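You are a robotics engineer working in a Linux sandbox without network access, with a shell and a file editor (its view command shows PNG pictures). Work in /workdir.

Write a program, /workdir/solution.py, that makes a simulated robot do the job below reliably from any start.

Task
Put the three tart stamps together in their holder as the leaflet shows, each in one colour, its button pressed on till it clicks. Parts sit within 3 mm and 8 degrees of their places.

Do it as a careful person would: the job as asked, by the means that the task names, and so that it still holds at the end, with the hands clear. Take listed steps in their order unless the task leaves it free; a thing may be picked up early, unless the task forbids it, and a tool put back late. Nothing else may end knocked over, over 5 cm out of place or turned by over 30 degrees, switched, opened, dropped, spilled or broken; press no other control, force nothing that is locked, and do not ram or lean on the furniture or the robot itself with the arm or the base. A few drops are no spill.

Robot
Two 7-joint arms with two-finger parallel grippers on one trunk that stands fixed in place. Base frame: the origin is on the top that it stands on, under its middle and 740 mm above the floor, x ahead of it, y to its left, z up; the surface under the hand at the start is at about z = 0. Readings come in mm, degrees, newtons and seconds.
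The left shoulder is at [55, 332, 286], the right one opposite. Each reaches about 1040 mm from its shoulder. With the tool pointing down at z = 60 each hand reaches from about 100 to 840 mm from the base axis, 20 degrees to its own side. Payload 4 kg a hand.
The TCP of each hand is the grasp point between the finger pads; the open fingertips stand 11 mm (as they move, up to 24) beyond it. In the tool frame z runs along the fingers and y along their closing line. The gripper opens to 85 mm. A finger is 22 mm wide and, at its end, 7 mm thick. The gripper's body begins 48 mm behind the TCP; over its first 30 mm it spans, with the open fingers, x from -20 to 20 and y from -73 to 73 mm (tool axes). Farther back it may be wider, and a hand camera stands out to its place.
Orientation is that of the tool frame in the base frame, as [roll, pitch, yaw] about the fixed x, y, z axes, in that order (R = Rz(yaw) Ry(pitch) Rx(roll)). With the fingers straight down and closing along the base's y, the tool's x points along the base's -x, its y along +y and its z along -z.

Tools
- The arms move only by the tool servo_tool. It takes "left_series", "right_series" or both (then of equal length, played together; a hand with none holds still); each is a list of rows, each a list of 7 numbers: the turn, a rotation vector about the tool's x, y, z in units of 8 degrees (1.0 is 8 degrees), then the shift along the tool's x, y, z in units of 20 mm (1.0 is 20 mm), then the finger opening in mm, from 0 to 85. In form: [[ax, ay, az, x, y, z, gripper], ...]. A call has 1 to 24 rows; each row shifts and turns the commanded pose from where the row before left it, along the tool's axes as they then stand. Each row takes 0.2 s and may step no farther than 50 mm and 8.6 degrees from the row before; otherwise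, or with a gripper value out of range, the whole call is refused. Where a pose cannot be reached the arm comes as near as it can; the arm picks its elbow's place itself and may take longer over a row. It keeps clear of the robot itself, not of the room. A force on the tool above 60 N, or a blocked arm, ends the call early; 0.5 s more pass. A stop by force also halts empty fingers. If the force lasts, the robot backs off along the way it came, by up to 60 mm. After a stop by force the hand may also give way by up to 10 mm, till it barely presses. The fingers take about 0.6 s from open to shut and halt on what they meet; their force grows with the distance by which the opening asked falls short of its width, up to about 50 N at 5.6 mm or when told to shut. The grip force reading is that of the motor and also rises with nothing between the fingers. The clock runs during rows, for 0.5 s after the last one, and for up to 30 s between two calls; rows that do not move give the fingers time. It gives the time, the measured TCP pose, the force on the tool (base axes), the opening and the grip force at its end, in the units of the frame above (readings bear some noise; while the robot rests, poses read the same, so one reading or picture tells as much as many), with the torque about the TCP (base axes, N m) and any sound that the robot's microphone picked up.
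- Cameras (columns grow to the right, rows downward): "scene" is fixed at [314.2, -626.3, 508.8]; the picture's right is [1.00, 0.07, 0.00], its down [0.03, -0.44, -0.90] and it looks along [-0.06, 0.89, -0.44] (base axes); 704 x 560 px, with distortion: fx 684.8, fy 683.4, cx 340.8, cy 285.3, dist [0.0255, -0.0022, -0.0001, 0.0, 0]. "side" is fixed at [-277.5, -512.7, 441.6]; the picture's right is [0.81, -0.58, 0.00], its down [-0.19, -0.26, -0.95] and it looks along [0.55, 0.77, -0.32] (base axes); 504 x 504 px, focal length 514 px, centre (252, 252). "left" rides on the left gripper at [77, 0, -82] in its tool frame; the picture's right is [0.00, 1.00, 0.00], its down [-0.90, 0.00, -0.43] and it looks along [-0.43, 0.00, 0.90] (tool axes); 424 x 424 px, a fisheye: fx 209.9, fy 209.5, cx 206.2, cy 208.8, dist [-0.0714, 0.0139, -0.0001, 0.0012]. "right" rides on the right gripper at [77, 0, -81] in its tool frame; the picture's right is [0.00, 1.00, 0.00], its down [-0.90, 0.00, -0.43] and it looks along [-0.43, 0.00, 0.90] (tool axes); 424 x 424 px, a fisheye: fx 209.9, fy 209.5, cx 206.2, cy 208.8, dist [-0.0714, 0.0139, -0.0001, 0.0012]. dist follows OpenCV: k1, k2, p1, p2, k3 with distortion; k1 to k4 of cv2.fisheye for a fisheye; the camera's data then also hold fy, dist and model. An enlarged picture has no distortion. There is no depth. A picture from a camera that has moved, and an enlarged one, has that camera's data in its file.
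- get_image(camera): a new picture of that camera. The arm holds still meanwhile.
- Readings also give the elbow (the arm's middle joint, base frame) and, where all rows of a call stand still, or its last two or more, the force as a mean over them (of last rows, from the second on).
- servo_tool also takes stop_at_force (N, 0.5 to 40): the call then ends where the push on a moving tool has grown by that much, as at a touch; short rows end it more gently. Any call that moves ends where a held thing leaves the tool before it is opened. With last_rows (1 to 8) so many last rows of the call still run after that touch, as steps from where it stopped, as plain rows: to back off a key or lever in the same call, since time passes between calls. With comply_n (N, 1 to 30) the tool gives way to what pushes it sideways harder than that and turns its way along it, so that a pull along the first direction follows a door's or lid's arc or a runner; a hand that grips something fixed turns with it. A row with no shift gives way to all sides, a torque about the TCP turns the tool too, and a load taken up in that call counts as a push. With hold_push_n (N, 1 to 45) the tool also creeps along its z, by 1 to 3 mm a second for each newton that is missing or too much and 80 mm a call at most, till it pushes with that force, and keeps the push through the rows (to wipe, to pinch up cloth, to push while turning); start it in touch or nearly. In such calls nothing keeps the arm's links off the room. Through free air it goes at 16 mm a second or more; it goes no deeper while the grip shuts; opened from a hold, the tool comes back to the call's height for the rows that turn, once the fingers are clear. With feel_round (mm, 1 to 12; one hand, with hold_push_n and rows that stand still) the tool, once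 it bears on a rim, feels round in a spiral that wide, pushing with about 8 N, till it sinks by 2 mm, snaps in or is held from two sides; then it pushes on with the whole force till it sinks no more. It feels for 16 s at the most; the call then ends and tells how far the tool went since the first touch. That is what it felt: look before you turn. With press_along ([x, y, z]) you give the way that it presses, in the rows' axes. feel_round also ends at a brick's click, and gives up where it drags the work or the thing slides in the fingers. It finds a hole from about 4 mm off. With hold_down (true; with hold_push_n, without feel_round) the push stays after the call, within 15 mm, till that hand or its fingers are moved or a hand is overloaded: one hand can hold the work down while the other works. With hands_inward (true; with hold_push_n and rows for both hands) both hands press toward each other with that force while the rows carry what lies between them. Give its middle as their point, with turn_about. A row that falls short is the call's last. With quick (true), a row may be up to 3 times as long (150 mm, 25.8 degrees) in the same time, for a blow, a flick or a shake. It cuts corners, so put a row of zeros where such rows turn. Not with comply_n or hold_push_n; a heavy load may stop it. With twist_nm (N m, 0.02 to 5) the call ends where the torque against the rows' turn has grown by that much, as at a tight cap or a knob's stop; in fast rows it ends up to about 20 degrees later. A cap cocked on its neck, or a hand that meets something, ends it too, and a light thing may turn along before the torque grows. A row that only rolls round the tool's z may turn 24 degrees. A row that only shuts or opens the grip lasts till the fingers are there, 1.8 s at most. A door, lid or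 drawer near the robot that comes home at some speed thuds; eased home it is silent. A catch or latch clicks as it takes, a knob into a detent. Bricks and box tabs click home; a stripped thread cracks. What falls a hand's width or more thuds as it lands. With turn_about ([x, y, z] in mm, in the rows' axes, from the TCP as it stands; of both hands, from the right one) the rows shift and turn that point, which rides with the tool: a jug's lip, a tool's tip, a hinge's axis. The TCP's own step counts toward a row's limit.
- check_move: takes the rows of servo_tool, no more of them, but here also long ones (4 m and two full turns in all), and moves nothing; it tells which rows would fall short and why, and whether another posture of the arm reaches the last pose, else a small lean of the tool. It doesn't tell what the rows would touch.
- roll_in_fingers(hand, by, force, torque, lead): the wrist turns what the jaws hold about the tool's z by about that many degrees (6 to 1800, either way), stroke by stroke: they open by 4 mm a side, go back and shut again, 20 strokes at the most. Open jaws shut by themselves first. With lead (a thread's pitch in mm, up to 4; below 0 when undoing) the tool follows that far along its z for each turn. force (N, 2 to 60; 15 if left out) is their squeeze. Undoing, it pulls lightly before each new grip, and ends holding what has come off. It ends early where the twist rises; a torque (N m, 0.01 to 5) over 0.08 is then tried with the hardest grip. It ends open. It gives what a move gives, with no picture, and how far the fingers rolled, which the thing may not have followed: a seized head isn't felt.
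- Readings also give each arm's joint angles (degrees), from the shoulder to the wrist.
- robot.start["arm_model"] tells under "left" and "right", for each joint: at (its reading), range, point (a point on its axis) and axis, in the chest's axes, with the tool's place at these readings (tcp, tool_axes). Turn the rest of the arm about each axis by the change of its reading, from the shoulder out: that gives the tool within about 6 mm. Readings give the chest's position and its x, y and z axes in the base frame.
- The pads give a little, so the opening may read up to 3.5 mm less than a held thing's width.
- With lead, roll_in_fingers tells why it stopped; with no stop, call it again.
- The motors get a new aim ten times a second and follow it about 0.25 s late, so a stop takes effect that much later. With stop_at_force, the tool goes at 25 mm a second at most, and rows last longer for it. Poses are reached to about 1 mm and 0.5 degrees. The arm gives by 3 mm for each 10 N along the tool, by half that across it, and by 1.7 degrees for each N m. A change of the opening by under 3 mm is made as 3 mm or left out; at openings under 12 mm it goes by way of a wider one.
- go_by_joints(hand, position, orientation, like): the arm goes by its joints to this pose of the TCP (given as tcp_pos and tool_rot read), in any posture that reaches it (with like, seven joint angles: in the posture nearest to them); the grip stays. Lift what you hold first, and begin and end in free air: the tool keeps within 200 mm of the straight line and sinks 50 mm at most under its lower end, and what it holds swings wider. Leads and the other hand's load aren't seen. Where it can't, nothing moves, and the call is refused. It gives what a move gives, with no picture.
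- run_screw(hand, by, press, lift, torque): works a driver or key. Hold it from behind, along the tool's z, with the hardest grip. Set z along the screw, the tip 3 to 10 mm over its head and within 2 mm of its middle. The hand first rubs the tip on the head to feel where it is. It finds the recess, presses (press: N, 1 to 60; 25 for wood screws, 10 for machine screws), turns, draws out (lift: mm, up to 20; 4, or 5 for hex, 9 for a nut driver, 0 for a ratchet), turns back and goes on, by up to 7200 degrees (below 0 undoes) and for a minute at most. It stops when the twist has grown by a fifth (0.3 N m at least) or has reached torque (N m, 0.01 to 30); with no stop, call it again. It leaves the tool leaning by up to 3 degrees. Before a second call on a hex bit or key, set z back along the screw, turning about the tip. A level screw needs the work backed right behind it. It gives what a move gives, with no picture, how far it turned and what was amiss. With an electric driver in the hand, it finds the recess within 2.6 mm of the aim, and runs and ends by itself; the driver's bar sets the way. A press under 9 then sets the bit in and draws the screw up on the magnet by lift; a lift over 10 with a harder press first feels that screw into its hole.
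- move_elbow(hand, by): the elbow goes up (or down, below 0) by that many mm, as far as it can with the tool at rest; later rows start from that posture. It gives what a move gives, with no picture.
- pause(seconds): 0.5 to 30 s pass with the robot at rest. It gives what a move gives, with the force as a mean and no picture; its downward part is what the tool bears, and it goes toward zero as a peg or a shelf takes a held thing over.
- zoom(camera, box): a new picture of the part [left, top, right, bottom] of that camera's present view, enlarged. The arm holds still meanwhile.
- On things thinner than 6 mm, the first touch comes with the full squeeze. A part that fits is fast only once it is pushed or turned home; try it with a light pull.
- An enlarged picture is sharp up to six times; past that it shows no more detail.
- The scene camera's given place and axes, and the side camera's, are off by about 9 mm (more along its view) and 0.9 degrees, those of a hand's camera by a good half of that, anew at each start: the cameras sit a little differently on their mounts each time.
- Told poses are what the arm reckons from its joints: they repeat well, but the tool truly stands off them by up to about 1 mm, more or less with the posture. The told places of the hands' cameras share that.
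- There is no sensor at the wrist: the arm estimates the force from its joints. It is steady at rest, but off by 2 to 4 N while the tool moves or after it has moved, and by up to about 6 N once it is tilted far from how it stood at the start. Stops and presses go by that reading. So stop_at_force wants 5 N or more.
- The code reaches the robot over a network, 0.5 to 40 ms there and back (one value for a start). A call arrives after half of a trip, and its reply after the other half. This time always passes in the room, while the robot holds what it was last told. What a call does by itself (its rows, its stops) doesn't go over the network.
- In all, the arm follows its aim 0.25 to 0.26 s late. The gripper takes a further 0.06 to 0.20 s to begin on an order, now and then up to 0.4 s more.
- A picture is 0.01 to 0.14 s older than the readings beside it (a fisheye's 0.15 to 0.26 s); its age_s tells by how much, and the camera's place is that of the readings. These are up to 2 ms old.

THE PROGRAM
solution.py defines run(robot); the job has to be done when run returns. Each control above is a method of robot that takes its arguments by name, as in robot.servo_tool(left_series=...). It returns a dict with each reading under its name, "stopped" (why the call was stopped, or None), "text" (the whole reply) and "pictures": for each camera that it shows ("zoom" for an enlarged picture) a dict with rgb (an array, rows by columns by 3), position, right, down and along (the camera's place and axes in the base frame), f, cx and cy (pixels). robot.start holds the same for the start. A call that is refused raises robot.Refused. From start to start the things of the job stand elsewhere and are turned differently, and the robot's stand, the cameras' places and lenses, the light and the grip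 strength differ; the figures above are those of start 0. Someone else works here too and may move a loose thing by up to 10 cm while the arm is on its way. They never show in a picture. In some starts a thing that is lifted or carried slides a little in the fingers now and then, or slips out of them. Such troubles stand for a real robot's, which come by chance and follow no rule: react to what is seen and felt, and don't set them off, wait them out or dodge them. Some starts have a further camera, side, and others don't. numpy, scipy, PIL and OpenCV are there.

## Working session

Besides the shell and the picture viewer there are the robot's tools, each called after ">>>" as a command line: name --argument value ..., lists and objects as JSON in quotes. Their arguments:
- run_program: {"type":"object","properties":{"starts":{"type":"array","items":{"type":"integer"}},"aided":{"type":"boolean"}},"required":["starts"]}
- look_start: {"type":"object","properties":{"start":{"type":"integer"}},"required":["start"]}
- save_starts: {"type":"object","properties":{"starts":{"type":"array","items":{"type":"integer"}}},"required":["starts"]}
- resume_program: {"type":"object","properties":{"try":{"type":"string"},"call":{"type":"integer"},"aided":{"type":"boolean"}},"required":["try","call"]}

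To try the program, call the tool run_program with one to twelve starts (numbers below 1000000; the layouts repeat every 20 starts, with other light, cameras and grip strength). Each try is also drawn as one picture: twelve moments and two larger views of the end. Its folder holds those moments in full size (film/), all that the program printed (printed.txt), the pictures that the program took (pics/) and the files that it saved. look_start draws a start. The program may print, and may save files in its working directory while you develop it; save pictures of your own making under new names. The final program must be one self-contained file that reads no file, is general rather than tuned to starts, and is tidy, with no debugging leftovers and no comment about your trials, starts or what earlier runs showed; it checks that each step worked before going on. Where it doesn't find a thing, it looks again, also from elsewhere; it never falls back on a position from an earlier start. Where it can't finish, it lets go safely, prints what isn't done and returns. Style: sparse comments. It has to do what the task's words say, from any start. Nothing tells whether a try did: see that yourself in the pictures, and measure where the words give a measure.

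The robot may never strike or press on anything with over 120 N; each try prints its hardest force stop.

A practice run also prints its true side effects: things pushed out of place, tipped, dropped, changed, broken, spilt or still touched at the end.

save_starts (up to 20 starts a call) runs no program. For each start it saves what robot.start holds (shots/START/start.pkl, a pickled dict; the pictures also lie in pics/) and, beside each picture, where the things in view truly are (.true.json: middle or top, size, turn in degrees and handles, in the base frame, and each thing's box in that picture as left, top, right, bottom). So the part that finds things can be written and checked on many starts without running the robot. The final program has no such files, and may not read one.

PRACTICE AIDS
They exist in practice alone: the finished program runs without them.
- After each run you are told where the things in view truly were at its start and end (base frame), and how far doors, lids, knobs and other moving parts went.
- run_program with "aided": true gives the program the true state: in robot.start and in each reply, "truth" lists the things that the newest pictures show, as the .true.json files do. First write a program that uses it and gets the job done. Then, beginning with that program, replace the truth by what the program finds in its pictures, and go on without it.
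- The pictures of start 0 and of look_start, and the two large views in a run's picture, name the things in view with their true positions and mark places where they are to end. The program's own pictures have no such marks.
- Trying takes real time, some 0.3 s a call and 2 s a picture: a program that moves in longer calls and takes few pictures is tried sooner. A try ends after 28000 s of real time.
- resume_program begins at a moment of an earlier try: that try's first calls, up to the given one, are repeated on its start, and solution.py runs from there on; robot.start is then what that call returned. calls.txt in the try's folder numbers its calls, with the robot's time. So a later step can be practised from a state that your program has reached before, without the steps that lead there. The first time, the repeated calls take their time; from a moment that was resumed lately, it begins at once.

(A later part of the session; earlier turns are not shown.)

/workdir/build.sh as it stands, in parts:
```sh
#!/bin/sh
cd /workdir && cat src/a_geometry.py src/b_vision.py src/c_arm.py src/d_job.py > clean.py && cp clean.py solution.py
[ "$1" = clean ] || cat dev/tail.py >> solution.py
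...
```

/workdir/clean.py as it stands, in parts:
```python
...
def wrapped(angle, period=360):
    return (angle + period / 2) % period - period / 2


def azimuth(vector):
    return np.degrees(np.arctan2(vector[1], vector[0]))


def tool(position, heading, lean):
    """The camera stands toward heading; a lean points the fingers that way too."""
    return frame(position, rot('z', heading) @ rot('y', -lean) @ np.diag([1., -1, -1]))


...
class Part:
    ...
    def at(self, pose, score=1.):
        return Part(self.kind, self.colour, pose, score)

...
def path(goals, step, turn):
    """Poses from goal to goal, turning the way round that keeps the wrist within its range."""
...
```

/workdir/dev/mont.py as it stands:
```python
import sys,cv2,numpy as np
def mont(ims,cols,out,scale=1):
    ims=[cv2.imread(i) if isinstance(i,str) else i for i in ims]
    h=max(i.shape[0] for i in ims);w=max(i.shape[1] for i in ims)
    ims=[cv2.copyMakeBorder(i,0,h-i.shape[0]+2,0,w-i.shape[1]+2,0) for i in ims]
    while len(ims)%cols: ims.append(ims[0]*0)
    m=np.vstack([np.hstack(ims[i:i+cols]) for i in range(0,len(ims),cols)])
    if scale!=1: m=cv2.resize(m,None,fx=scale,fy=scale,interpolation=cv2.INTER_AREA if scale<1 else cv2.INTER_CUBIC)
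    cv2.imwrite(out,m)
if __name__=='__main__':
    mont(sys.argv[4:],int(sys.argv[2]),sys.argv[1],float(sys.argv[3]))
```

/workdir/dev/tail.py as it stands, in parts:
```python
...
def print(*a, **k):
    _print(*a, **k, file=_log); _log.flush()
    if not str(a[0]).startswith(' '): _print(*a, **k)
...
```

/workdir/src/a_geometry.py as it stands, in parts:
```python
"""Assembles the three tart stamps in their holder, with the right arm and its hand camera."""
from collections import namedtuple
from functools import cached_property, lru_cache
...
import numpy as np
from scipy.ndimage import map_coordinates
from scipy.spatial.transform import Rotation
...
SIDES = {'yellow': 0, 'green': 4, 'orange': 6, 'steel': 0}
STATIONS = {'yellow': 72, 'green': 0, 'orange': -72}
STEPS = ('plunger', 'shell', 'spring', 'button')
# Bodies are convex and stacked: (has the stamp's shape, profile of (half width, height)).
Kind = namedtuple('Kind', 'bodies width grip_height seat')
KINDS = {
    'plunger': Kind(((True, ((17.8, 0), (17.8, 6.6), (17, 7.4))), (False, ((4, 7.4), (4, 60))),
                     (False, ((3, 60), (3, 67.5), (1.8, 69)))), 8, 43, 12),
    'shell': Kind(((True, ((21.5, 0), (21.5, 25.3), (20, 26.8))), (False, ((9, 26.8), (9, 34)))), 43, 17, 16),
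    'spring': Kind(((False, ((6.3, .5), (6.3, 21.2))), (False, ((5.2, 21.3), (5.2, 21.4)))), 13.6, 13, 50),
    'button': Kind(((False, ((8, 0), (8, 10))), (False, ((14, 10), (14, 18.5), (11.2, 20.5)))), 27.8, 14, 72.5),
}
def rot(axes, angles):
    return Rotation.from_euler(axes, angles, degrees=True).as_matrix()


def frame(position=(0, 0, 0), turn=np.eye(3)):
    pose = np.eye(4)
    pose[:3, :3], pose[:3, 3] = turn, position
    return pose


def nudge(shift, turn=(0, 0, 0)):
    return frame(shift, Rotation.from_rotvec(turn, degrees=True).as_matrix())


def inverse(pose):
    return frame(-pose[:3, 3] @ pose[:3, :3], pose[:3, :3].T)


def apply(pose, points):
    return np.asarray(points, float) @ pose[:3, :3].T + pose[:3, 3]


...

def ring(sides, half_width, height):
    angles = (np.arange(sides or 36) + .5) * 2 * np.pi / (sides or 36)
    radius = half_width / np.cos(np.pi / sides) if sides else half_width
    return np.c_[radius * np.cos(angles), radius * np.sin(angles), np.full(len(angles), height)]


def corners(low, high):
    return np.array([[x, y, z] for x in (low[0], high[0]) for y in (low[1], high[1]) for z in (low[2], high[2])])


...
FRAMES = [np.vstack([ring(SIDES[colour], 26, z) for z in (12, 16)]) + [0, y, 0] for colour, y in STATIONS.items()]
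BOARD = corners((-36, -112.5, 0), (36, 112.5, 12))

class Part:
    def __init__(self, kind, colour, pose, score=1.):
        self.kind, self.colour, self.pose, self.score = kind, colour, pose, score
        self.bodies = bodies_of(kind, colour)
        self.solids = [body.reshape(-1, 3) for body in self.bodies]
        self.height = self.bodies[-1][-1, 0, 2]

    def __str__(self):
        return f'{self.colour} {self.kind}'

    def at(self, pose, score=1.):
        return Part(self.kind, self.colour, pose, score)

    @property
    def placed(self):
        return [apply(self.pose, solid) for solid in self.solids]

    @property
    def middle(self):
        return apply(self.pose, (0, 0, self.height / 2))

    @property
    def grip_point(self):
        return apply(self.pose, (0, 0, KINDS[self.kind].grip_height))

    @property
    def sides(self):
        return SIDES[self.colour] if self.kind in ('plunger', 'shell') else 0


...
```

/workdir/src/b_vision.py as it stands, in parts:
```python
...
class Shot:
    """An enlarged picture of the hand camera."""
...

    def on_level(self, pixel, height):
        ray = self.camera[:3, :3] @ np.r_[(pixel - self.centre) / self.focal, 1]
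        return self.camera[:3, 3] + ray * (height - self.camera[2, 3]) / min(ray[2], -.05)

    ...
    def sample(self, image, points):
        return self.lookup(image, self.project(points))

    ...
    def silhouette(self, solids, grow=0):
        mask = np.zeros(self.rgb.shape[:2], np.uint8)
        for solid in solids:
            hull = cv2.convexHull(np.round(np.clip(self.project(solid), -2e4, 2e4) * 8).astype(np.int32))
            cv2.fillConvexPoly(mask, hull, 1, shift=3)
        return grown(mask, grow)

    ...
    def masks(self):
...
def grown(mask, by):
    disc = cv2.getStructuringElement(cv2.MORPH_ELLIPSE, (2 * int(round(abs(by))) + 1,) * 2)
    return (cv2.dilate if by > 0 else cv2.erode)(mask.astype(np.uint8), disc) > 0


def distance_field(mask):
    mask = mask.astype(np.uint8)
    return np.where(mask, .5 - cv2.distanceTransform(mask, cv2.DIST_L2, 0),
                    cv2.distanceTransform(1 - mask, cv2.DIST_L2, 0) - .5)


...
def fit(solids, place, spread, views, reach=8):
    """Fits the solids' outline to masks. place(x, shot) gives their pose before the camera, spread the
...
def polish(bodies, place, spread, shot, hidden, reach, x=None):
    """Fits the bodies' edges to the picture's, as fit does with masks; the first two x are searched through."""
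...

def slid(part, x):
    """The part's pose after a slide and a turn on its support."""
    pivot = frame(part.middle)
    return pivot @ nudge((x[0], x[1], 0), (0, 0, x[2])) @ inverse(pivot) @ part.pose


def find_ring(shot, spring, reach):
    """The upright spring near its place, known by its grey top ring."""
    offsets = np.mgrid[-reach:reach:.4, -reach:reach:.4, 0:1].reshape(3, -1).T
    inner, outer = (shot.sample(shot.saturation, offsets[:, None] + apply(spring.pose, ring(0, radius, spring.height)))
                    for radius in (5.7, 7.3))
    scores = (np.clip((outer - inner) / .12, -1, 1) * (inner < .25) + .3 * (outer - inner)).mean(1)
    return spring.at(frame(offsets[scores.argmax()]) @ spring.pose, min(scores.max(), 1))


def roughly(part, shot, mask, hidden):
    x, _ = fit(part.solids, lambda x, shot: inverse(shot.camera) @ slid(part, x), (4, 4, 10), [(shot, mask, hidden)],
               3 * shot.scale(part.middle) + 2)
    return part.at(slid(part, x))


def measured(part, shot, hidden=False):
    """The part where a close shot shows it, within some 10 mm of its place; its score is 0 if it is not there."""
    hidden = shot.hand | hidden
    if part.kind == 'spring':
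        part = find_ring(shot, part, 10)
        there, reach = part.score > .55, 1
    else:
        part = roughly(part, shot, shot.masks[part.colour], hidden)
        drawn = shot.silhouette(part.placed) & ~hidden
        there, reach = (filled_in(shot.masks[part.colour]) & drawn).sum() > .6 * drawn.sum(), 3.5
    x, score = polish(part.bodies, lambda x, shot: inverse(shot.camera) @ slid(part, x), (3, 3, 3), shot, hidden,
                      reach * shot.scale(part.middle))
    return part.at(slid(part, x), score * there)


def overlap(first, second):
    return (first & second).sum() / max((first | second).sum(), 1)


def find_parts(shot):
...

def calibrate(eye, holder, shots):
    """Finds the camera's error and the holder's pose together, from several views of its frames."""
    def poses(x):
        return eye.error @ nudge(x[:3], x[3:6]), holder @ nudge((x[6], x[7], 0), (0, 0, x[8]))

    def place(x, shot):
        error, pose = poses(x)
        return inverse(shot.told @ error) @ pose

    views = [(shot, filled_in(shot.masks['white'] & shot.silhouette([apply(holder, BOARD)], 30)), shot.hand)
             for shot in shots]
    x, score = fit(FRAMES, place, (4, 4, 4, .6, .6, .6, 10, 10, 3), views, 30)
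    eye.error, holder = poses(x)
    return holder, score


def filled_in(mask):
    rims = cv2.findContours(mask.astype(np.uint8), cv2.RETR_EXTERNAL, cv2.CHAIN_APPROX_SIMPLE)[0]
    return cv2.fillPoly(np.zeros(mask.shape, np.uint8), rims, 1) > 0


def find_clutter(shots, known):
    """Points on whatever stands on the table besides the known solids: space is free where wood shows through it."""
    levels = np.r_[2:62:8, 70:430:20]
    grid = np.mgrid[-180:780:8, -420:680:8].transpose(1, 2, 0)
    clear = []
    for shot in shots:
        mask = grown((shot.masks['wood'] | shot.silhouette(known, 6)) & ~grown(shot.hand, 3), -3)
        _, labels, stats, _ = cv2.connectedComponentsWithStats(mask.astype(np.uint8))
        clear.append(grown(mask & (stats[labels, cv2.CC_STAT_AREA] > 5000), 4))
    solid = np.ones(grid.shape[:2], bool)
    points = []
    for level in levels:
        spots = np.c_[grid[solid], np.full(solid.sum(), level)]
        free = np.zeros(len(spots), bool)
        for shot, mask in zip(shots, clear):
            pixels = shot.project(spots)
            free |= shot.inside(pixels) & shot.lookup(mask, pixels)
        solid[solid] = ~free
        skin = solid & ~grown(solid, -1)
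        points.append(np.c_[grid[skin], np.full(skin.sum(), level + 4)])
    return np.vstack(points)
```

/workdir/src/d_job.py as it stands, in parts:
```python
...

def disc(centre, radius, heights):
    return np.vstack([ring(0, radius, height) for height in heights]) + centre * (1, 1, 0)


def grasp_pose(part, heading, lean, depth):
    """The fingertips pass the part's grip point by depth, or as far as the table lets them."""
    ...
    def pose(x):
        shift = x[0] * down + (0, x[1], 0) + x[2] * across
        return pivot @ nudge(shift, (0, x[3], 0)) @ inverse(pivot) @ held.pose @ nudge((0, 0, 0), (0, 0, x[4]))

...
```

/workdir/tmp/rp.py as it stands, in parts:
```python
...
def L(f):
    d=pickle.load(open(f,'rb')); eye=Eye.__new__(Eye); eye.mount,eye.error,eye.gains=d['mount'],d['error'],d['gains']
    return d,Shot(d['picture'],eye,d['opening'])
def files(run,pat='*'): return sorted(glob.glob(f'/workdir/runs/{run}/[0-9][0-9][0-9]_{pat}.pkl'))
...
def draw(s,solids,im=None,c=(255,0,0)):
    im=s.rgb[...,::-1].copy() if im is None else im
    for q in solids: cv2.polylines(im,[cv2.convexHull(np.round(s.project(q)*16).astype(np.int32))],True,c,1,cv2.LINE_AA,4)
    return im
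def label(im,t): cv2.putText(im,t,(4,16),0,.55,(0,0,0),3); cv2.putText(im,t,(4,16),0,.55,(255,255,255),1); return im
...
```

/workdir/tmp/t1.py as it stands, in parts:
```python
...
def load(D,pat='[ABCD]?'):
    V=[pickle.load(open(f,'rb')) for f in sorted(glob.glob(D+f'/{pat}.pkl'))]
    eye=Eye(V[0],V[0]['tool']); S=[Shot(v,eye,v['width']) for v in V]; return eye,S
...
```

View /workdir/tmp/a.png

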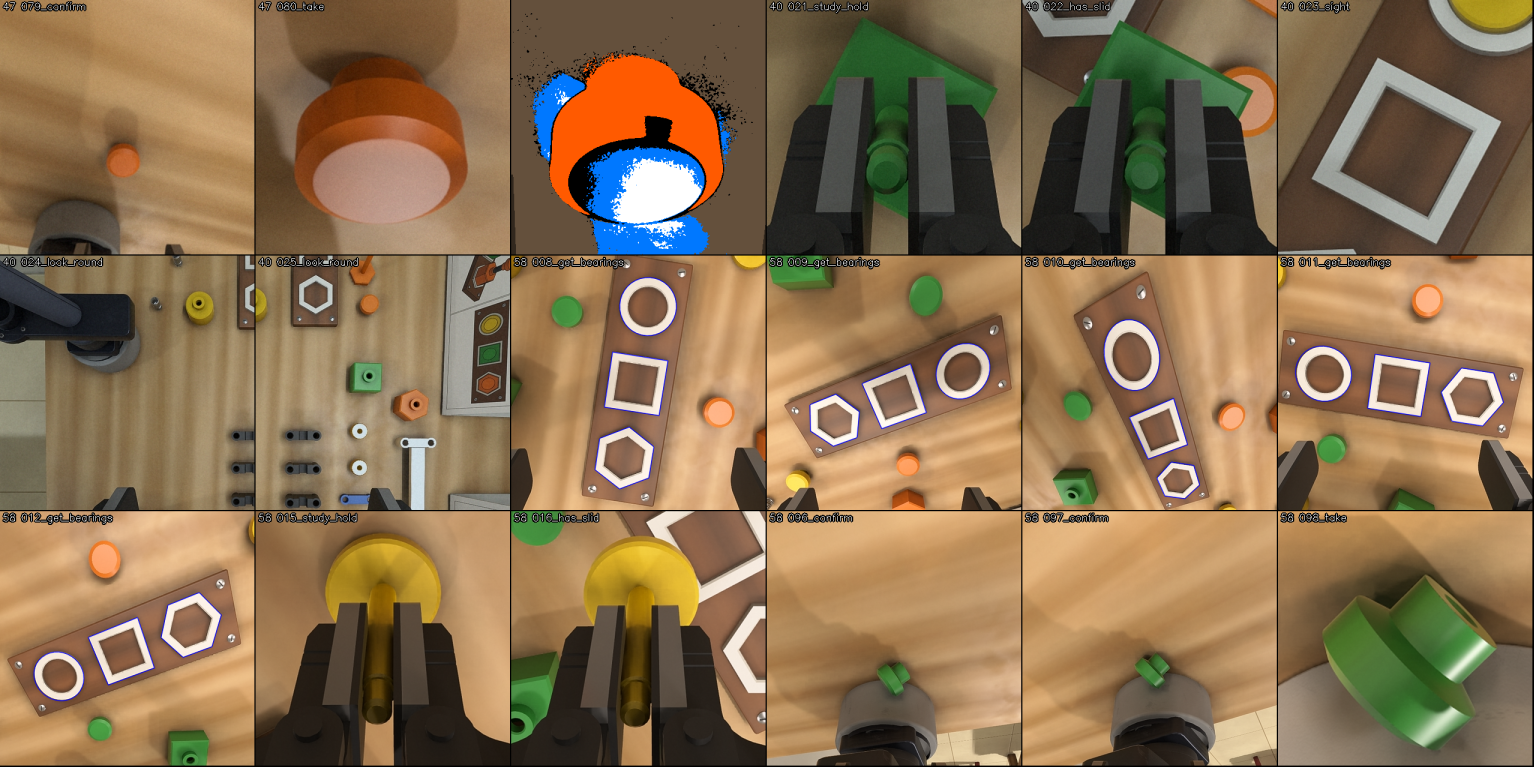

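```bash
cd /workdir && grep -A32 "== green plunger" runs/015_start58/log.txt | grep -v settle | cut -c1-110 | head -22; cat > tmp/t9.py <<'EOF'
from rp import *
run='015_start58'; ims=[]
for f in files(run)[19:33]:
    d,s=L(f)
    im=s.rgb[...,::-1].copy()
    if d['held']:
        h=Part(*d['held']); w=h.at(s.tool@h.pose)
        T=min([t for t in d['truth'] if h.kind in t['name']],key=lambda t:np.linalg.norm(t['centre']-w.middle))
        print(os.path.basename(f),w.middle-T['centre'],'yaw %.1f'%wrapped(azimuth(w.pose[:3,0])-T['yaw'],360/h.sides),T['yaw'],'tilt %.1f'%np.degrees(np.arccos(w.pose[2,2])),T['tilt'])
        draw(s,w.placed,im)
    ims.append(label(im,os.path.basename(f)[:-4]))
mont(ims,5,'/workdir/tmp/a.png',.72)
EOF
cd tmp; python3 t9.py
```

```text
  == green plunger call 58 shot 19 at [150.36 335.61] heading 120 -> 117 lean 30 -> 30 z 55
    confirm [148.13 338.8 ] 4.6 0.61
    take [148.55 339.23] 3.5 0.64
    study [-0.91 -0.    0.42] 0.54
    hold [ 0.2   0.12 -0.31] 0.36 0.6 0.65
    sight [-0.39  0.03] 1.0 1.0
      ** in hand off by [-2.4  2.6 -1.2] tilt 0 call 81 tcp [302. 134.  76.] w 8.0
    touch True 2.8 [0. 0.] [-0.25  0.91] [-0.4  0.7  0.6]
    hold [ 0.57  0.1  -0.72] 0.78 0.6 0.61
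    touch True 3.2 [1.2 0. ] [0.35 0.41] [ 0.   0.4 -0.3]
    touch True 2.6 [-0.6  1. ] [-0.88  1.66] [0.  0.8 0.9]
    touch True 4.0 [-0.6 -1. ] [-0.34 -0.56] [-0.1 -0.5  0.1]
    touch True 2.8 [0.6 1. ] [-0.23  1.12] [-0.5 -0.5 -0.2]
    touch True 4.3 [-1.2  0. ] [-1.27 -0.62] [0.5 0.  0.2]
    touch True 4.1 [ 0.6 -1. ] [ 0.06 -0.89] [ 0.1 -0.2  0. ]
    touch True 4.01 [1.7 1. ] [1.8  1.34] [0.7 0.1 0.1]
    touch True 2.56 [-1.7  1. ] [-0.84  1.7 ] [-0.3  0.4  0.8]
    touch True 3.95 [-0. -2.] [ 0.13 -1.86] [ 0.5 -0.3 -0.2]
    touch True 3.26 [0. 2.] [-0.01  2.21] [ 0.2 -0.2 -0.4]
    touch True 3.95 [-1.7 -1. ] [-0.49  0.2 ] [1.7 0.  0.5]
021_study_hold.pkl [-1.92  0.38  0.61] yaw 0.6 93.0 tilt 0.1 0
022_has_slid.pkl [-2.12  0.45 -0.61] yaw 0.3 91.0 tilt 0.3 0
023_sight.pkl [-2.14  0.56 -0.72] yaw 0.3 91.0 tilt 0.3 0
024_has_slid.pkl [-2.4   1.29  0.33] yaw 0.8 90.0 tilt 0.1 0
028_study_hold.pkl [-1.5  -0.51  0.59] yaw -29.6 -140.0 tilt 0.1 0
029_has_slid.pkl [-2.02  0.67  5.7 ] yaw -19.6 -101.0 tilt 0.3 0
030_sight.pkl [-1.62  0.46  1.01] yaw -21.4 -101.0 tilt 0.1 0
031_has_slid.pkl [-2.88  0.68  5.05] yaw -21.1 -98.0 tilt 0.2 0
```

View /workdir/tmp/a.png

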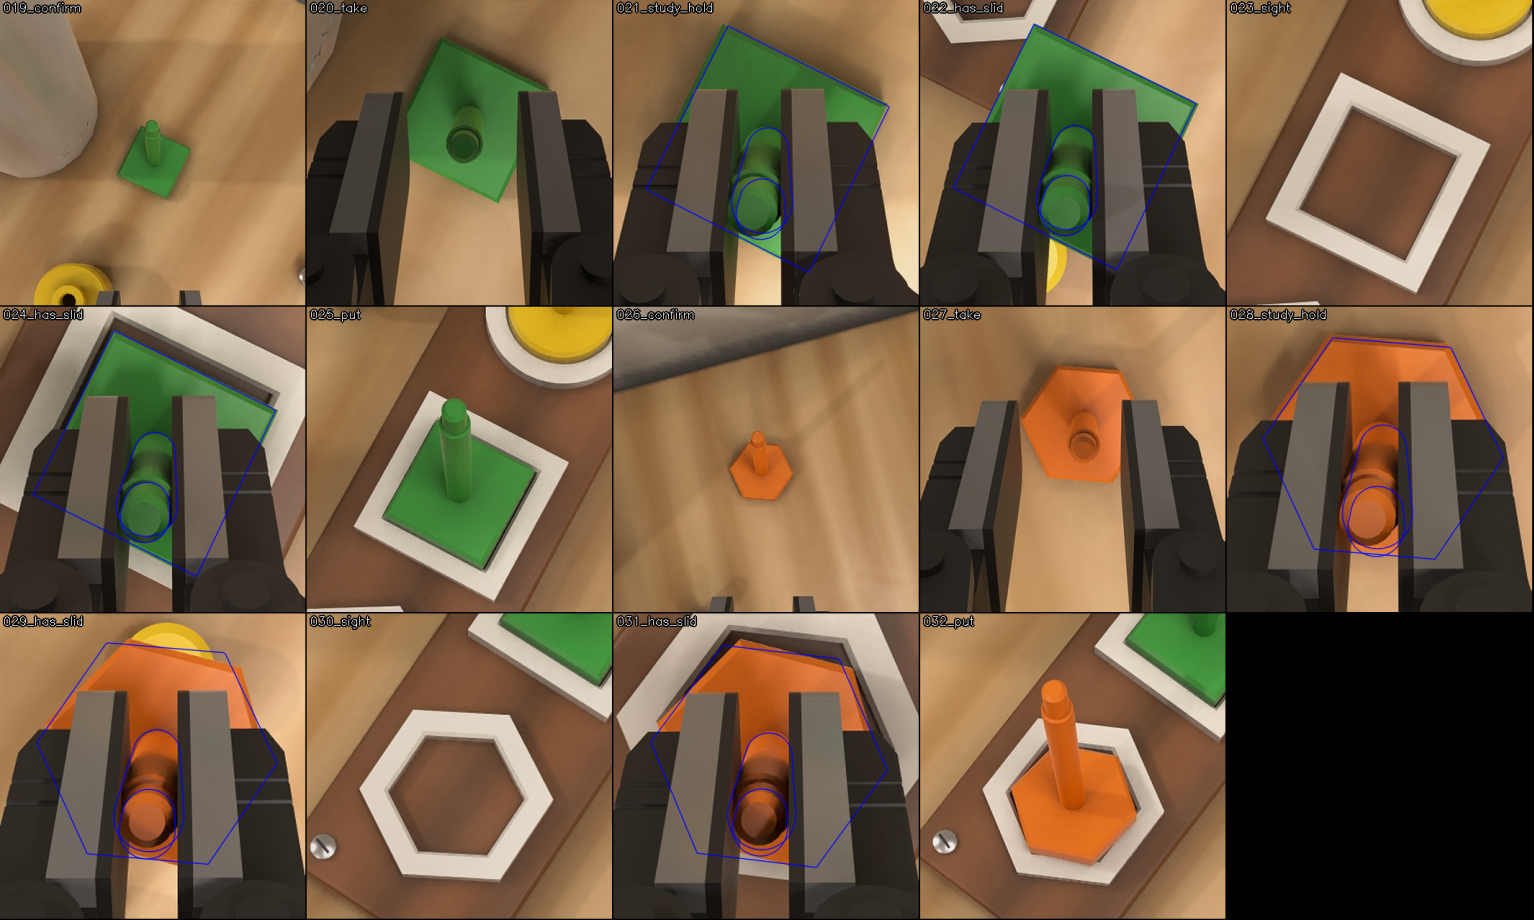

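```bash
cd /workdir && sed -n 66,76p runs/014_start40/calls.txt | tr '\n' ';'; echo; sed -n 677,686p runs/015_start58/calls.txt | tr '\n' ';'; echo; sed -n 215,224p runs/015_start58/calls.txt | tr '\n' ';'; echo; grep -h "settle" runs/014_start40/log.txt | tail -2; cd tmp; cat > t10.py <<'EOF'
from rp import *
ims=[]
for run,ns in (('014_start40',(26,27,28,29,30,31)),('015_start58',(88,89,94,95))):
    for n in ns:
        f=files(run)[n]; d,s=L(f); ims.append(label(s.rgb[...,::-1].copy(),run[-2:]+' '+os.path.basename(f)[:-4]))
mont(ims,5,'/workdir/tmp/a.png',.72)
EOF
python3 t10.py; python3 - <<'EOF'
import pickle
s=pickle.load(open('/workdir/shots/12/start.pkl','rb')); print([k for k in s if k!='pictures'], list(s['pictures']))
import glob
for i in range(20):
    s=pickle.load(open(f'/workdir/shots/{i}/start.pkl','rb')); print(i,list(s['pictures']),'head' in s['text'],end='; ')
EOF
```

```text
66 89.1 s servo_tool;67 90.8 s servo_tool;68 90.8 s zoom;69 90.9 s check_move;70 92.8 s servo_tool;71 95.9 s servo_tool;72 95.9 s zoom;73 96.1 s zoom;74 98.6 s servo_tool;75 100.1 s servo_tool;76 100.1 s check_move;
677 900.7 s servo_tool;678 902.0 s servo_tool;679 903.4 s servo_tool;680 905.1 s servo_tool;681 905.1 s zoom;682 905.2 s check_move;683 907.1 s servo_tool;684 908.4 s servo_tool;685 909.9 s servo_tool;686 910.0 s check_move;
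215 297.5 s servo_tool;216 298.8 s servo_tool;217 300.6 s servo_tool;218 300.6 s zoom;219 300.7 s check_move;220 302.6 s servo_tool;221 306.4 s servo_tool;222 306.4 s zoom;223 306.6 s zoom;224 308.8 s servo_tool;
    settle [-1.21  0.44 -0.1 ] call 47
    settle [-0.26 -0.13 -0.27] call 66
['stopped', 'text', 'time', 'left_tcp_pos', 'left_tool_rot', 'left_contact_force', 'left_wrist_torque', 'left_width', 'left_gripper_force', 'left_joint angles', 'left_elbow', 'right_tcp_pos', 'right_tool_rot', 'right_contact_force', 'right_wrist_torque', 'right_width', 'right_gripper_force', 'right_joint angles', 'right_elbow', 'chest position', 'chest axes', 'arm_model'] ['scene', 'right', 'left', 'side']
0 ['scene', 'right', 'left', 'side'] False; 1 ['scene', 'right', 'left', 'side'] False; 2 ['scene', 'right', 'left', 'side'] True; 3 ['scene', 'right', 'left', 'side'] False; 4 ['scene', 'right', 'left', 'side'] False; 5 ['scene', 'right', 'left', 'side'] False; 6 ['scene', 'right', 'left', 'side'] False; 7 ['scene', 'right', 'left', 'side'] False; 8 ['scene', 'right', 'left', 'side'] False; 9 ['scene', 'right', 'left', 'side'] False; 10 ['scene', 'right', 'left', 'side'] False; 11 ['scene', 'right', 'left', 'side'] False; 12 ['scene', 'right', 'left', 'side'] False; 13 ['scene', 'right', 'left', 'side'] False; 14 ['scene', 'right', 'left', 'side'] False; 15 ['scene', 'right', 'left', 'side'] False; 16 ['scene', 'right', 'left', 'side'] False; 17 ['scene', 'right', 'left', 'side'] False; 18 ['scene', 'right', 'left', 'side'] False; 19 ['scene', 'right', 'left', 'side'] False; 
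```

View /workdir/tmp/a.png

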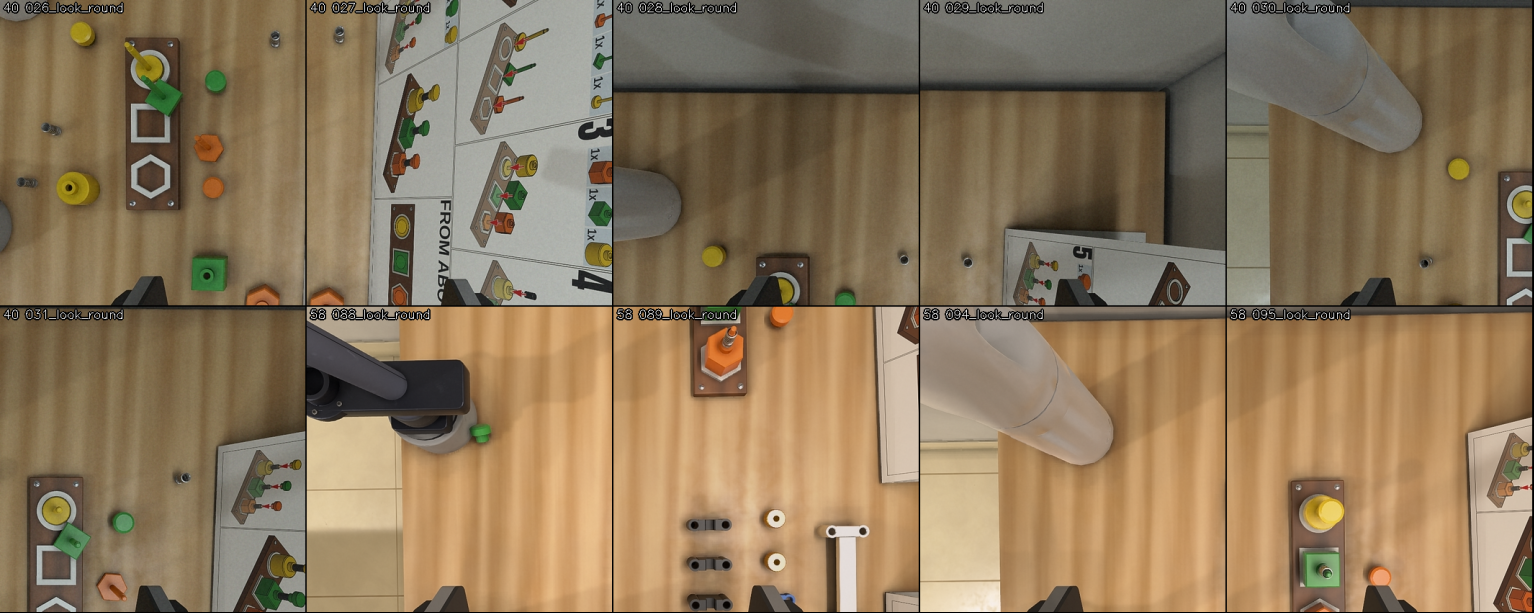

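```bash
cd /workdir && cp -r src tmp/src_v1 && python3 - <<'EOF'
s=open('src/a_geometry.py').read()
s=s.replace("from collections import namedtuple","from collections import Counter, namedtuple")
s=s.replace("from scipy.ndimage import map_coordinates","from scipy.ndimage import map_coordinates, minimum_filter1d")
s=s.replace("'bodies width grip_height seat')","'bodies width grip_height seat lying_tilt')")
s=s.replace("8, 43, 12),","8, 43, 12, 104),").replace("43, 17, 16),","43, 17, 16, 90),").replace("13.6, 13, 50),","13.6, 13, 50, 90),").replace("27.8, 14, 72.5),","27.8, 14, 72.5, 75),")
s=s.replace("""BOARD = corners(""","""SCREWS = [ring(0, 4.5, 13) + (x, y, 0) for x in (-26, 26) for y in (-102.5, 102.5)]
BOARD = corners(""")
s=s.replace("""    @property
    def grip_point(self):""","""    @property
    def axis(self):
        return self.pose[:3, 2]

    @property
    def tilt(self):
        return np.degrees(np.arccos(np.clip(self.axis[2], -1, 1)))

    @property
    def grip_point(self):""")
s=s.replace("""    @property
    def middle(self):""","""    @property
    def points(self):
        return np.vstack(self.placed)

    @property
    def middle(self):""")
s=s.replace("""def ring(sides""","""def about(point, motion):
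    return frame(point) @ motion @ frame(np.negative(point))


def ring(sides""")
s=s.replace("""def corners(low""","""def disc(centre, radius, heights):
    return np.vstack([ring(0, radius, height) for height in heights]) + centre * (1, 1, 0)


def corners(low""")
open('src/a_geometry.py','w').write(s)

s=open('src/b_vision.py').read()
s=s.replace('''    @property
    def camera(self):''','''    def coarse(self, step):
        picture = {**self.picture, 'rgb': self.rgb[::step, ::step]}
        return Shot({**picture, **{key: picture[key] / step for key in ('f', 'cx', 'cy')}}, self.eye, self.opening)

    @property
    def camera(self):''')
s=s.replace('''    def on_level(self, pixel, height):
        ray = self.camera[:3, :3] @ np.r_[(pixel - self.centre) / self.focal, 1]
''','''    def ray(self, pixel):
        ray = self.camera[:3, :3] @ np.r_[(pixel - self.centre) / self.focal, 1]
        return ray / np.linalg.norm(ray)

    def on_level(self, pixel, height):
        ray = self.ray(pixel)
''')
a=s.index("def filled_in"); b=s.index("def find_clutter")
s=s[:a]+s[b:]
s=s.replace('''def distance_field(mask):''','''def filled_in(mask):
    rims = cv2.findContours(mask.astype(np.uint8), cv2.RETR_EXTERNAL, cv2.CHAIN_APPROX_SIMPLE)[0]
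    return cv2.fillPoly(np.zeros(mask.shape, np.uint8), rims, 1) > 0


def hull_of(mask):
    hull = np.zeros(mask.shape, np.uint8)
    if mask.any():
        cv2.fillConvexPoly(hull, cv2.convexHull(cv2.findNonZero(mask.astype(np.uint8))), 1)
    return hull > 0


def centroid(mask):
    moments = cv2.moments(mask.astype(np.uint8), True)
    return np.array([moments['m10'], moments['m01']]) / max(moments['m00'], 1)


def overlap(first, second):
    return (first & second).sum() / max((first | second).sum(), 1)


def distance_field(mask):''')
a=s.index("def slid(part"); b=s.index("def calibrate")
s=s[:a]+'''def slid(part, x):
    """The part's pose after a slide and a turn on its support."""
    return about(part.middle, nudge((x[0], x[1], 0), (0, 0, x[2]))) @ part.pose


def find_ring(shot, spring, reach):
    """The upright spring near its place, known by its grey top ring."""
    offsets = np.mgrid[-reach:reach:.4, -reach:reach:.4, 0:1].reshape(3, -1).T
    inner, outer = (shot.sample(shot.saturation, offsets[:, None] + apply(spring.pose, ring(0, radius, spring.height)))
                    for radius in (5.7, 7.3))
    scores = (np.clip((outer - inner) / .12, -1, 1) * (inner < .25) + .3 * (outer - inner)).mean(1)
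    return spring.at(frame(offsets[scores.argmax()]) @ spring.pose, min(scores.max(), 1))


def roughly(part, shot, mask, hidden):
    x, _ = fit(part.solids, lambda x, shot: inverse(shot.camera) @ slid(part, x), (4, 4, 10), [(shot, mask, hidden)],
               3 * shot.scale(part.middle) + 2)
    return part.at(slid(part, x))


def measured(part, shot, hidden=False):
    """The part where a close shot shows it, near its place; its score is 0 if it is not there."""
    hidden, mask, scale = shot.hand | hidden, shot.masks[part.colour], shot.scale(part.middle)
    if part.kind == 'spring' and part.tilt < 10:
        part = find_ring(shot, part, 10)
        there, starts, reach = part.score > .55, [part], 1
    else:
        starts, reach = [part] if part.kind == 'spring' else [part, roughly(part, shot, mask, hidden)], 3.5
        drawn = shot.silhouette(starts[-1].placed) & ~hidden
        there = min(2.5 * (mask & drawn).sum(), (hull_of(mask & drawn) & drawn).sum()) > .65 * drawn.sum()
    found = []
    for start in starts:
        x, score = polish(part.bodies, lambda x, shot: inverse(shot.camera) @ slid(start, x), (3, 3, 3), shot, hidden,
                          reach * scale)
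        found.append(part.at(slid(start, x), score * there))
    return max(found, key=lambda part: part.score)


def tilted(part, shot):
    """The part, leaning on its foot in whichever way fits the shot best."""
    def pose(x):
        return about(part.pose[:3, 3], nudge((x[0], x[1], .3 * np.hypot(x[3], x[4])), (x[3], x[4], x[2]))) @ part.pose

    starts = [np.zeros(5)] + [np.r_[0, 0, 0, 6 * rot('z', way)[:2, 0]] for way in range(0, 360, 15)]
    fits = [polish(part.bodies, lambda x, shot: inverse(shot.camera) @ pose(x), (3, 3, 5, 6, 6), shot, shot.hand, 8, x)
            for x in starts]
    x, score = max(fits, key=lambda found: found[1] - .004 * np.hypot(*found[0][3:]))
    return part.at(pose(x), score)


def in_fingers(held, shot, search):
    """The held part, in the tool frame, moved between the pads until it fits the shot."""
    down = -shot.tool[2, :3]
    across = np.cross((0, 1, 0), down)

    def pose(x):
        slide = nudge(x[0] * down + (0, x[1], 0) + x[2] * across, (0, x[3], 0))
        return about(held.grip_point, slide) @ held.pose @ nudge((0, 0, 0), (0, 0, x[4]))

    def place(x, shot):
        return inverse(shot.camera) @ shot.tool @ pose(x)

    spread, starts = (8, .7, .7, 5, 8), [np.zeros(5)]
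    if search:
        turns = [(pitch, 0) for pitch in (-7, 0, 7)]
        if held.kind == 'plunger' and held.sides:
            turns += [(0, yaw) for yaw in (-18, -12, -6, 6, 12, 18)]
        starts += [np.array([drop, 0., 0, *turn]) for drop in range(-3, 16, 2) for turn in turns]
    fits = [polish(held.bodies, place, spread, shot, shot.hand, 10, x) for x in starts]
    x, score = max(fits, key=lambda found: found[1] - .04 * (found is not fits[0]))
    return held.at(pose(x), score)


def blobs(shot, colour, known=False, ground=False):
    """Patches of a colour, as big as a part, that lie whole in the shot with mostly wood or ground round them."""
    mask = shot.masks[colour] & ~shot.hand & ~np.asarray(known)
    if colour == 'steel':
        mask = grown(grown(mask, 2), -2)
    count, labels, stats, centres = cv2.connectedComponentsWithStats(mask.astype(np.uint8))
    for label in range(1, count):
        scale = shot.scale(shot.on_level(centres[label], 12))
        if 50 < stats[label, cv2.CC_STAT_AREA] / scale ** 2 < (600 if colour == 'steel' else 4500):
            blob = labels == label
            around = grown(blob, 6 * scale) & ~grown(blob, 3 * scale)
            if shot.inside(np.argwhere(blob)[:, ::-1], 1).all() \\
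                    and (shot.masks['wood'] | ground)[around].sum() > .4 * around.sum():
                yield blob, around


def find_parts(shot):
    """Parts that stand upright on the wood."""
    found = []
    for colour in SIDES:
        for blob, around in blobs(shot, colour):
            inside, wood = shot.rgb[blob, 0], np.median(shot.rgb[around, 0])
            if colour != 'steel' or np.percentile(inside, 20) < .8 * wood and np.median(inside) < 1.05 * wood:
                found.append(best_match(shot, blob, colour))
    return [part for part in found if part.score > (.65 if part.kind == 'spring' else .75)]


def best_match(shot, blob, colour):
    filled = hull_of(blob) if colour == 'steel' else filled_in(blob)
    spot, matches = shot.on_level(centroid(filled), 12), []
    for kind in ('spring',) if colour == 'steel' else ('plunger', 'shell', 'button'):
        guesses = []
        sides = Part(kind, colour, None).sides
        for yaw in np.arange(0, 360 / sides, 15) if sides else (0,):
            part = Part(kind, colour, frame(spot * (1, 1, 0), rot('z', yaw)))
            part.pose = frame(spot - shot.on_level(centroid(shot.silhouette(part.placed)), 12)) @ part.pose
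            guesses.append((overlap(shot.silhouette(part.placed), filled), part))
        score, part = max(guesses, key=lambda guess: guess[0])
        if score > .5:
            part = roughly(part, shot, filled, shot.hand)
        part.score = overlap(shot.silhouette(part.placed), filled)
        if kind == 'spring' and shot.scale(part.middle) > 1.8:
            part = find_ring(shot, part, 10)
        if kind == 'button':
            part.score -= 3 * (filled & ~blob).sum() / filled.sum()
        matches.append(part)
    return max(matches, key=lambda part: part.score)


def triangulate(views, masks):
    across = [np.eye(3) - np.outer(ray, ray) for ray in (view[0].ray(centroid(mask)) for view, mask in zip(views, masks))]
    return np.linalg.lstsq(sum(across), sum(each @ view[0].camera[:3, 3] for each, view in zip(across, views)))[0]


def stray_view(shot, colour, spot, alike, others):
    """(shot, mask, hidden) of the unknown thing of that colour at spot; alike are known solids of the same colour."""
    scale = shot.scale(spot)
    hidden = shot.hand | shot.silhouette(alike, 1.5 * scale)
    mask = grown(grown(shot.masks[colour] & ~hidden, -.3 * scale), .3 * scale)
    if colour == 'steel':
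        mask &= shot.silhouette([disc(spot, 22, (0, spot[2] + 12))])
    _, labels = cv2.connectedComponents(grown(mask, (2.5 if colour == 'steel' else 1) * scale).astype(np.uint8))
    near = labels[mask & shot.silhouette([disc(spot, 20, (0, spot[2] + 25))])]
    mask &= labels == (np.bincount(near).argmax() if len(near) else -1)
    mask = hull_of(mask) if colour == 'steel' else filled_in(grown(grown(mask, 1.5 * scale), -1.5 * scale))
    nearer = [solid for solid in others if shot.scale(solid.max(0)) > scale]
    return shot, mask, hidden | shot.silhouette(nearer) & ~mask


def locate(part, views):
    """The part in whatever pose fits several close views of it best."""
    small = [(shot.coarse(4), mask[::4, ::4], hidden[::4, ::4]) for shot, mask, hidden in views]
    spot = triangulate(small, [mask for _, mask, _ in small])

    def drawn(part, views):
        return [shot.silhouette(part.placed) & ~hidden for shot, _, hidden in views]

    def rated(part, views):
        fits = [overlap(image, mask & ~hidden) for image, (_, mask, hidden) in zip(drawn(part, views), views)]
        return part.at(part.pose, np.mean(fits) - .02 * max(0, -2 - part.points[:, 2].min()))

    guesses = []
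    for tilt in range(0, 91 if part.kind == 'spring' else 181, 15):
        ways = np.linspace(0, 360, max(1, round(20 * np.sin(np.radians(tilt)))), endpoint=False)
        for way, roll in product(ways, range(0, 360 // (part.sides or 360), 30 if tilt % 180 else 15)):
            guess = part.at(frame(spot, rot('ZYZ', (way, tilt, roll))) @ frame((0, 0, -part.height / 2)))
            guesses.append(rated(part.at(frame(spot - triangulate(small, drawn(guess, small))) @ guess.pose), small))
    found = []
    for _ in range(6):
        guess = max(guesses, key=lambda guess: guess.score)
        guesses = [other for other in guesses if other.axis @ guess.axis < .85] or guesses

        def place(x, shot):
            return inverse(shot.camera) @ about(guess.middle, nudge(x[:3], x[3:])) @ guess.pose

        x, _ = fit(part.solids, place, (5, 5, 5, 15, 15, 15), views, 12)
        guess = rated(part.at(views[0][0].camera @ place(x, views[0][0])), views)
        edges = [polish(part.bodies, place, (1, 1, 1, 2, 2, 2), shot, shot.hand, 4)[1] for shot, _, _ in views]
        found.append((guess.score + .5 * np.mean(edges), guess))
    return max(found, key=lambda pair: pair[0])[1]


'''+s[b:]
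open('src/b_vision.py','w').write(s)
EOF
cd tmp && cat > t11.py <<'EOF'
from rp import *
import collections
R=collections.defaultdict(list)
for run in sorted(os.listdir('/workdir/runs')):
    if run[:3] not in ('013','014','015'): continue
    for f in files(run,'put')+files(run,'sight'):
        d,s=L(f); put='put' in f
        c=s.on_level(s.size/2,45); col=min(STATIONS,key=lambda k:abs(d['holder'][1,3]+STATIONS[k]-c[1]))
        st=[Part(*p) for p in d['stamps'][col]]; kind=STEPS[len(st)]
        p=Part(kind,'steel' if kind=='spring' else col,d['holder']@frame((0,STATIONS[col],KINDS[kind].seat)))
        m=measured(p,s); off=np.linalg.norm(m.middle-p.middle)
        R[kind,put].append((m.score,off))
        if put and kind=='plunger' or not put and kind=='shell':
            q=m if put else measured(st[0],s)
            t0=time.time(); t=tilted(q,s); R['tilt',put].append((t.tilt,t.score))
            if t.tilt>2: print(run,f[-13:],'tilt',round(t.tilt,1),round(t.score,2),round(q.score,2),'%.1f s'%(time.time()-t0))
for k in sorted(R):
    a=np.array(R[k]); print(k,len(a),'score',np.sort(a[:,0])[[0,1,2,len(a)//2,-3,-2,-1]],'second',np.sort(a[:,1])[[0,1,2,len(a)//2,-3,-2,-1]])
EOF
time python3 t11.py
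```

```text
015_start58 8/032_put.pkl tilt 6.1 0.49 0.35 0.4 s
015_start58 049_sight.pkl tilt 7.5 0.67 0.35 0.4 s
('button', False) 18 score [0.   0.   0.   0.17 0.24 0.24 0.25] second [0.68 1.41 1.85 3.89 6.05 6.22 6.58]
('button', True) 18 score [0.49 0.52 0.54 0.62 0.72 0.75 0.82] second [0.05 0.31 0.37 0.76 1.37 1.38 1.5 ]
('plunger', False) 23 score [0. 0. 0. 0. 0. 0. 0.] second [0.1  0.22 0.26 0.65 1.43 1.55 2.3 ]
('plunger', True) 22 score [0.35 0.44 0.47 0.57 0.66 0.69 0.72] second [0.18 0.19 0.24 0.7  1.12 1.72 1.88]
('shell', False) 21 score [0.   0.   0.   0.   0.18 0.19 0.23] second [0.87 1.47 1.94 3.36 4.83 5.2  5.21]
('shell', True) 21 score [0.66 0.66 0.67 0.71 0.77 0.77 0.78] second [0.2  0.27 0.5  0.97 1.74 1.81 1.83]
('spring', False) 21 score [0. 0. 0. 0. 0. 0. 0.] second [ 8.52  8.79  8.8  11.61 13.91 14.05 14.71]
('spring', True) 21 score [0.66 0.71 0.74 0.8  0.86 0.87 0.87] second [0.41 0.54 0.56 1.03 1.59 2.18 2.66]
('tilt', False) 21 score [0.05 0.16 0.17 0.46 0.73 0.82 7.53] second [0.52 0.52 0.56 0.61 0.67 0.67 0.67]
('tilt', True) 22 score [0.11 0.17 0.19 0.37 0.63 0.64 6.06] second [0.45 0.47 0.49 0.59 0.69 0.7  0.74]
real	0m38.972s
user	0m38.762s
sys	0m0.468s
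```

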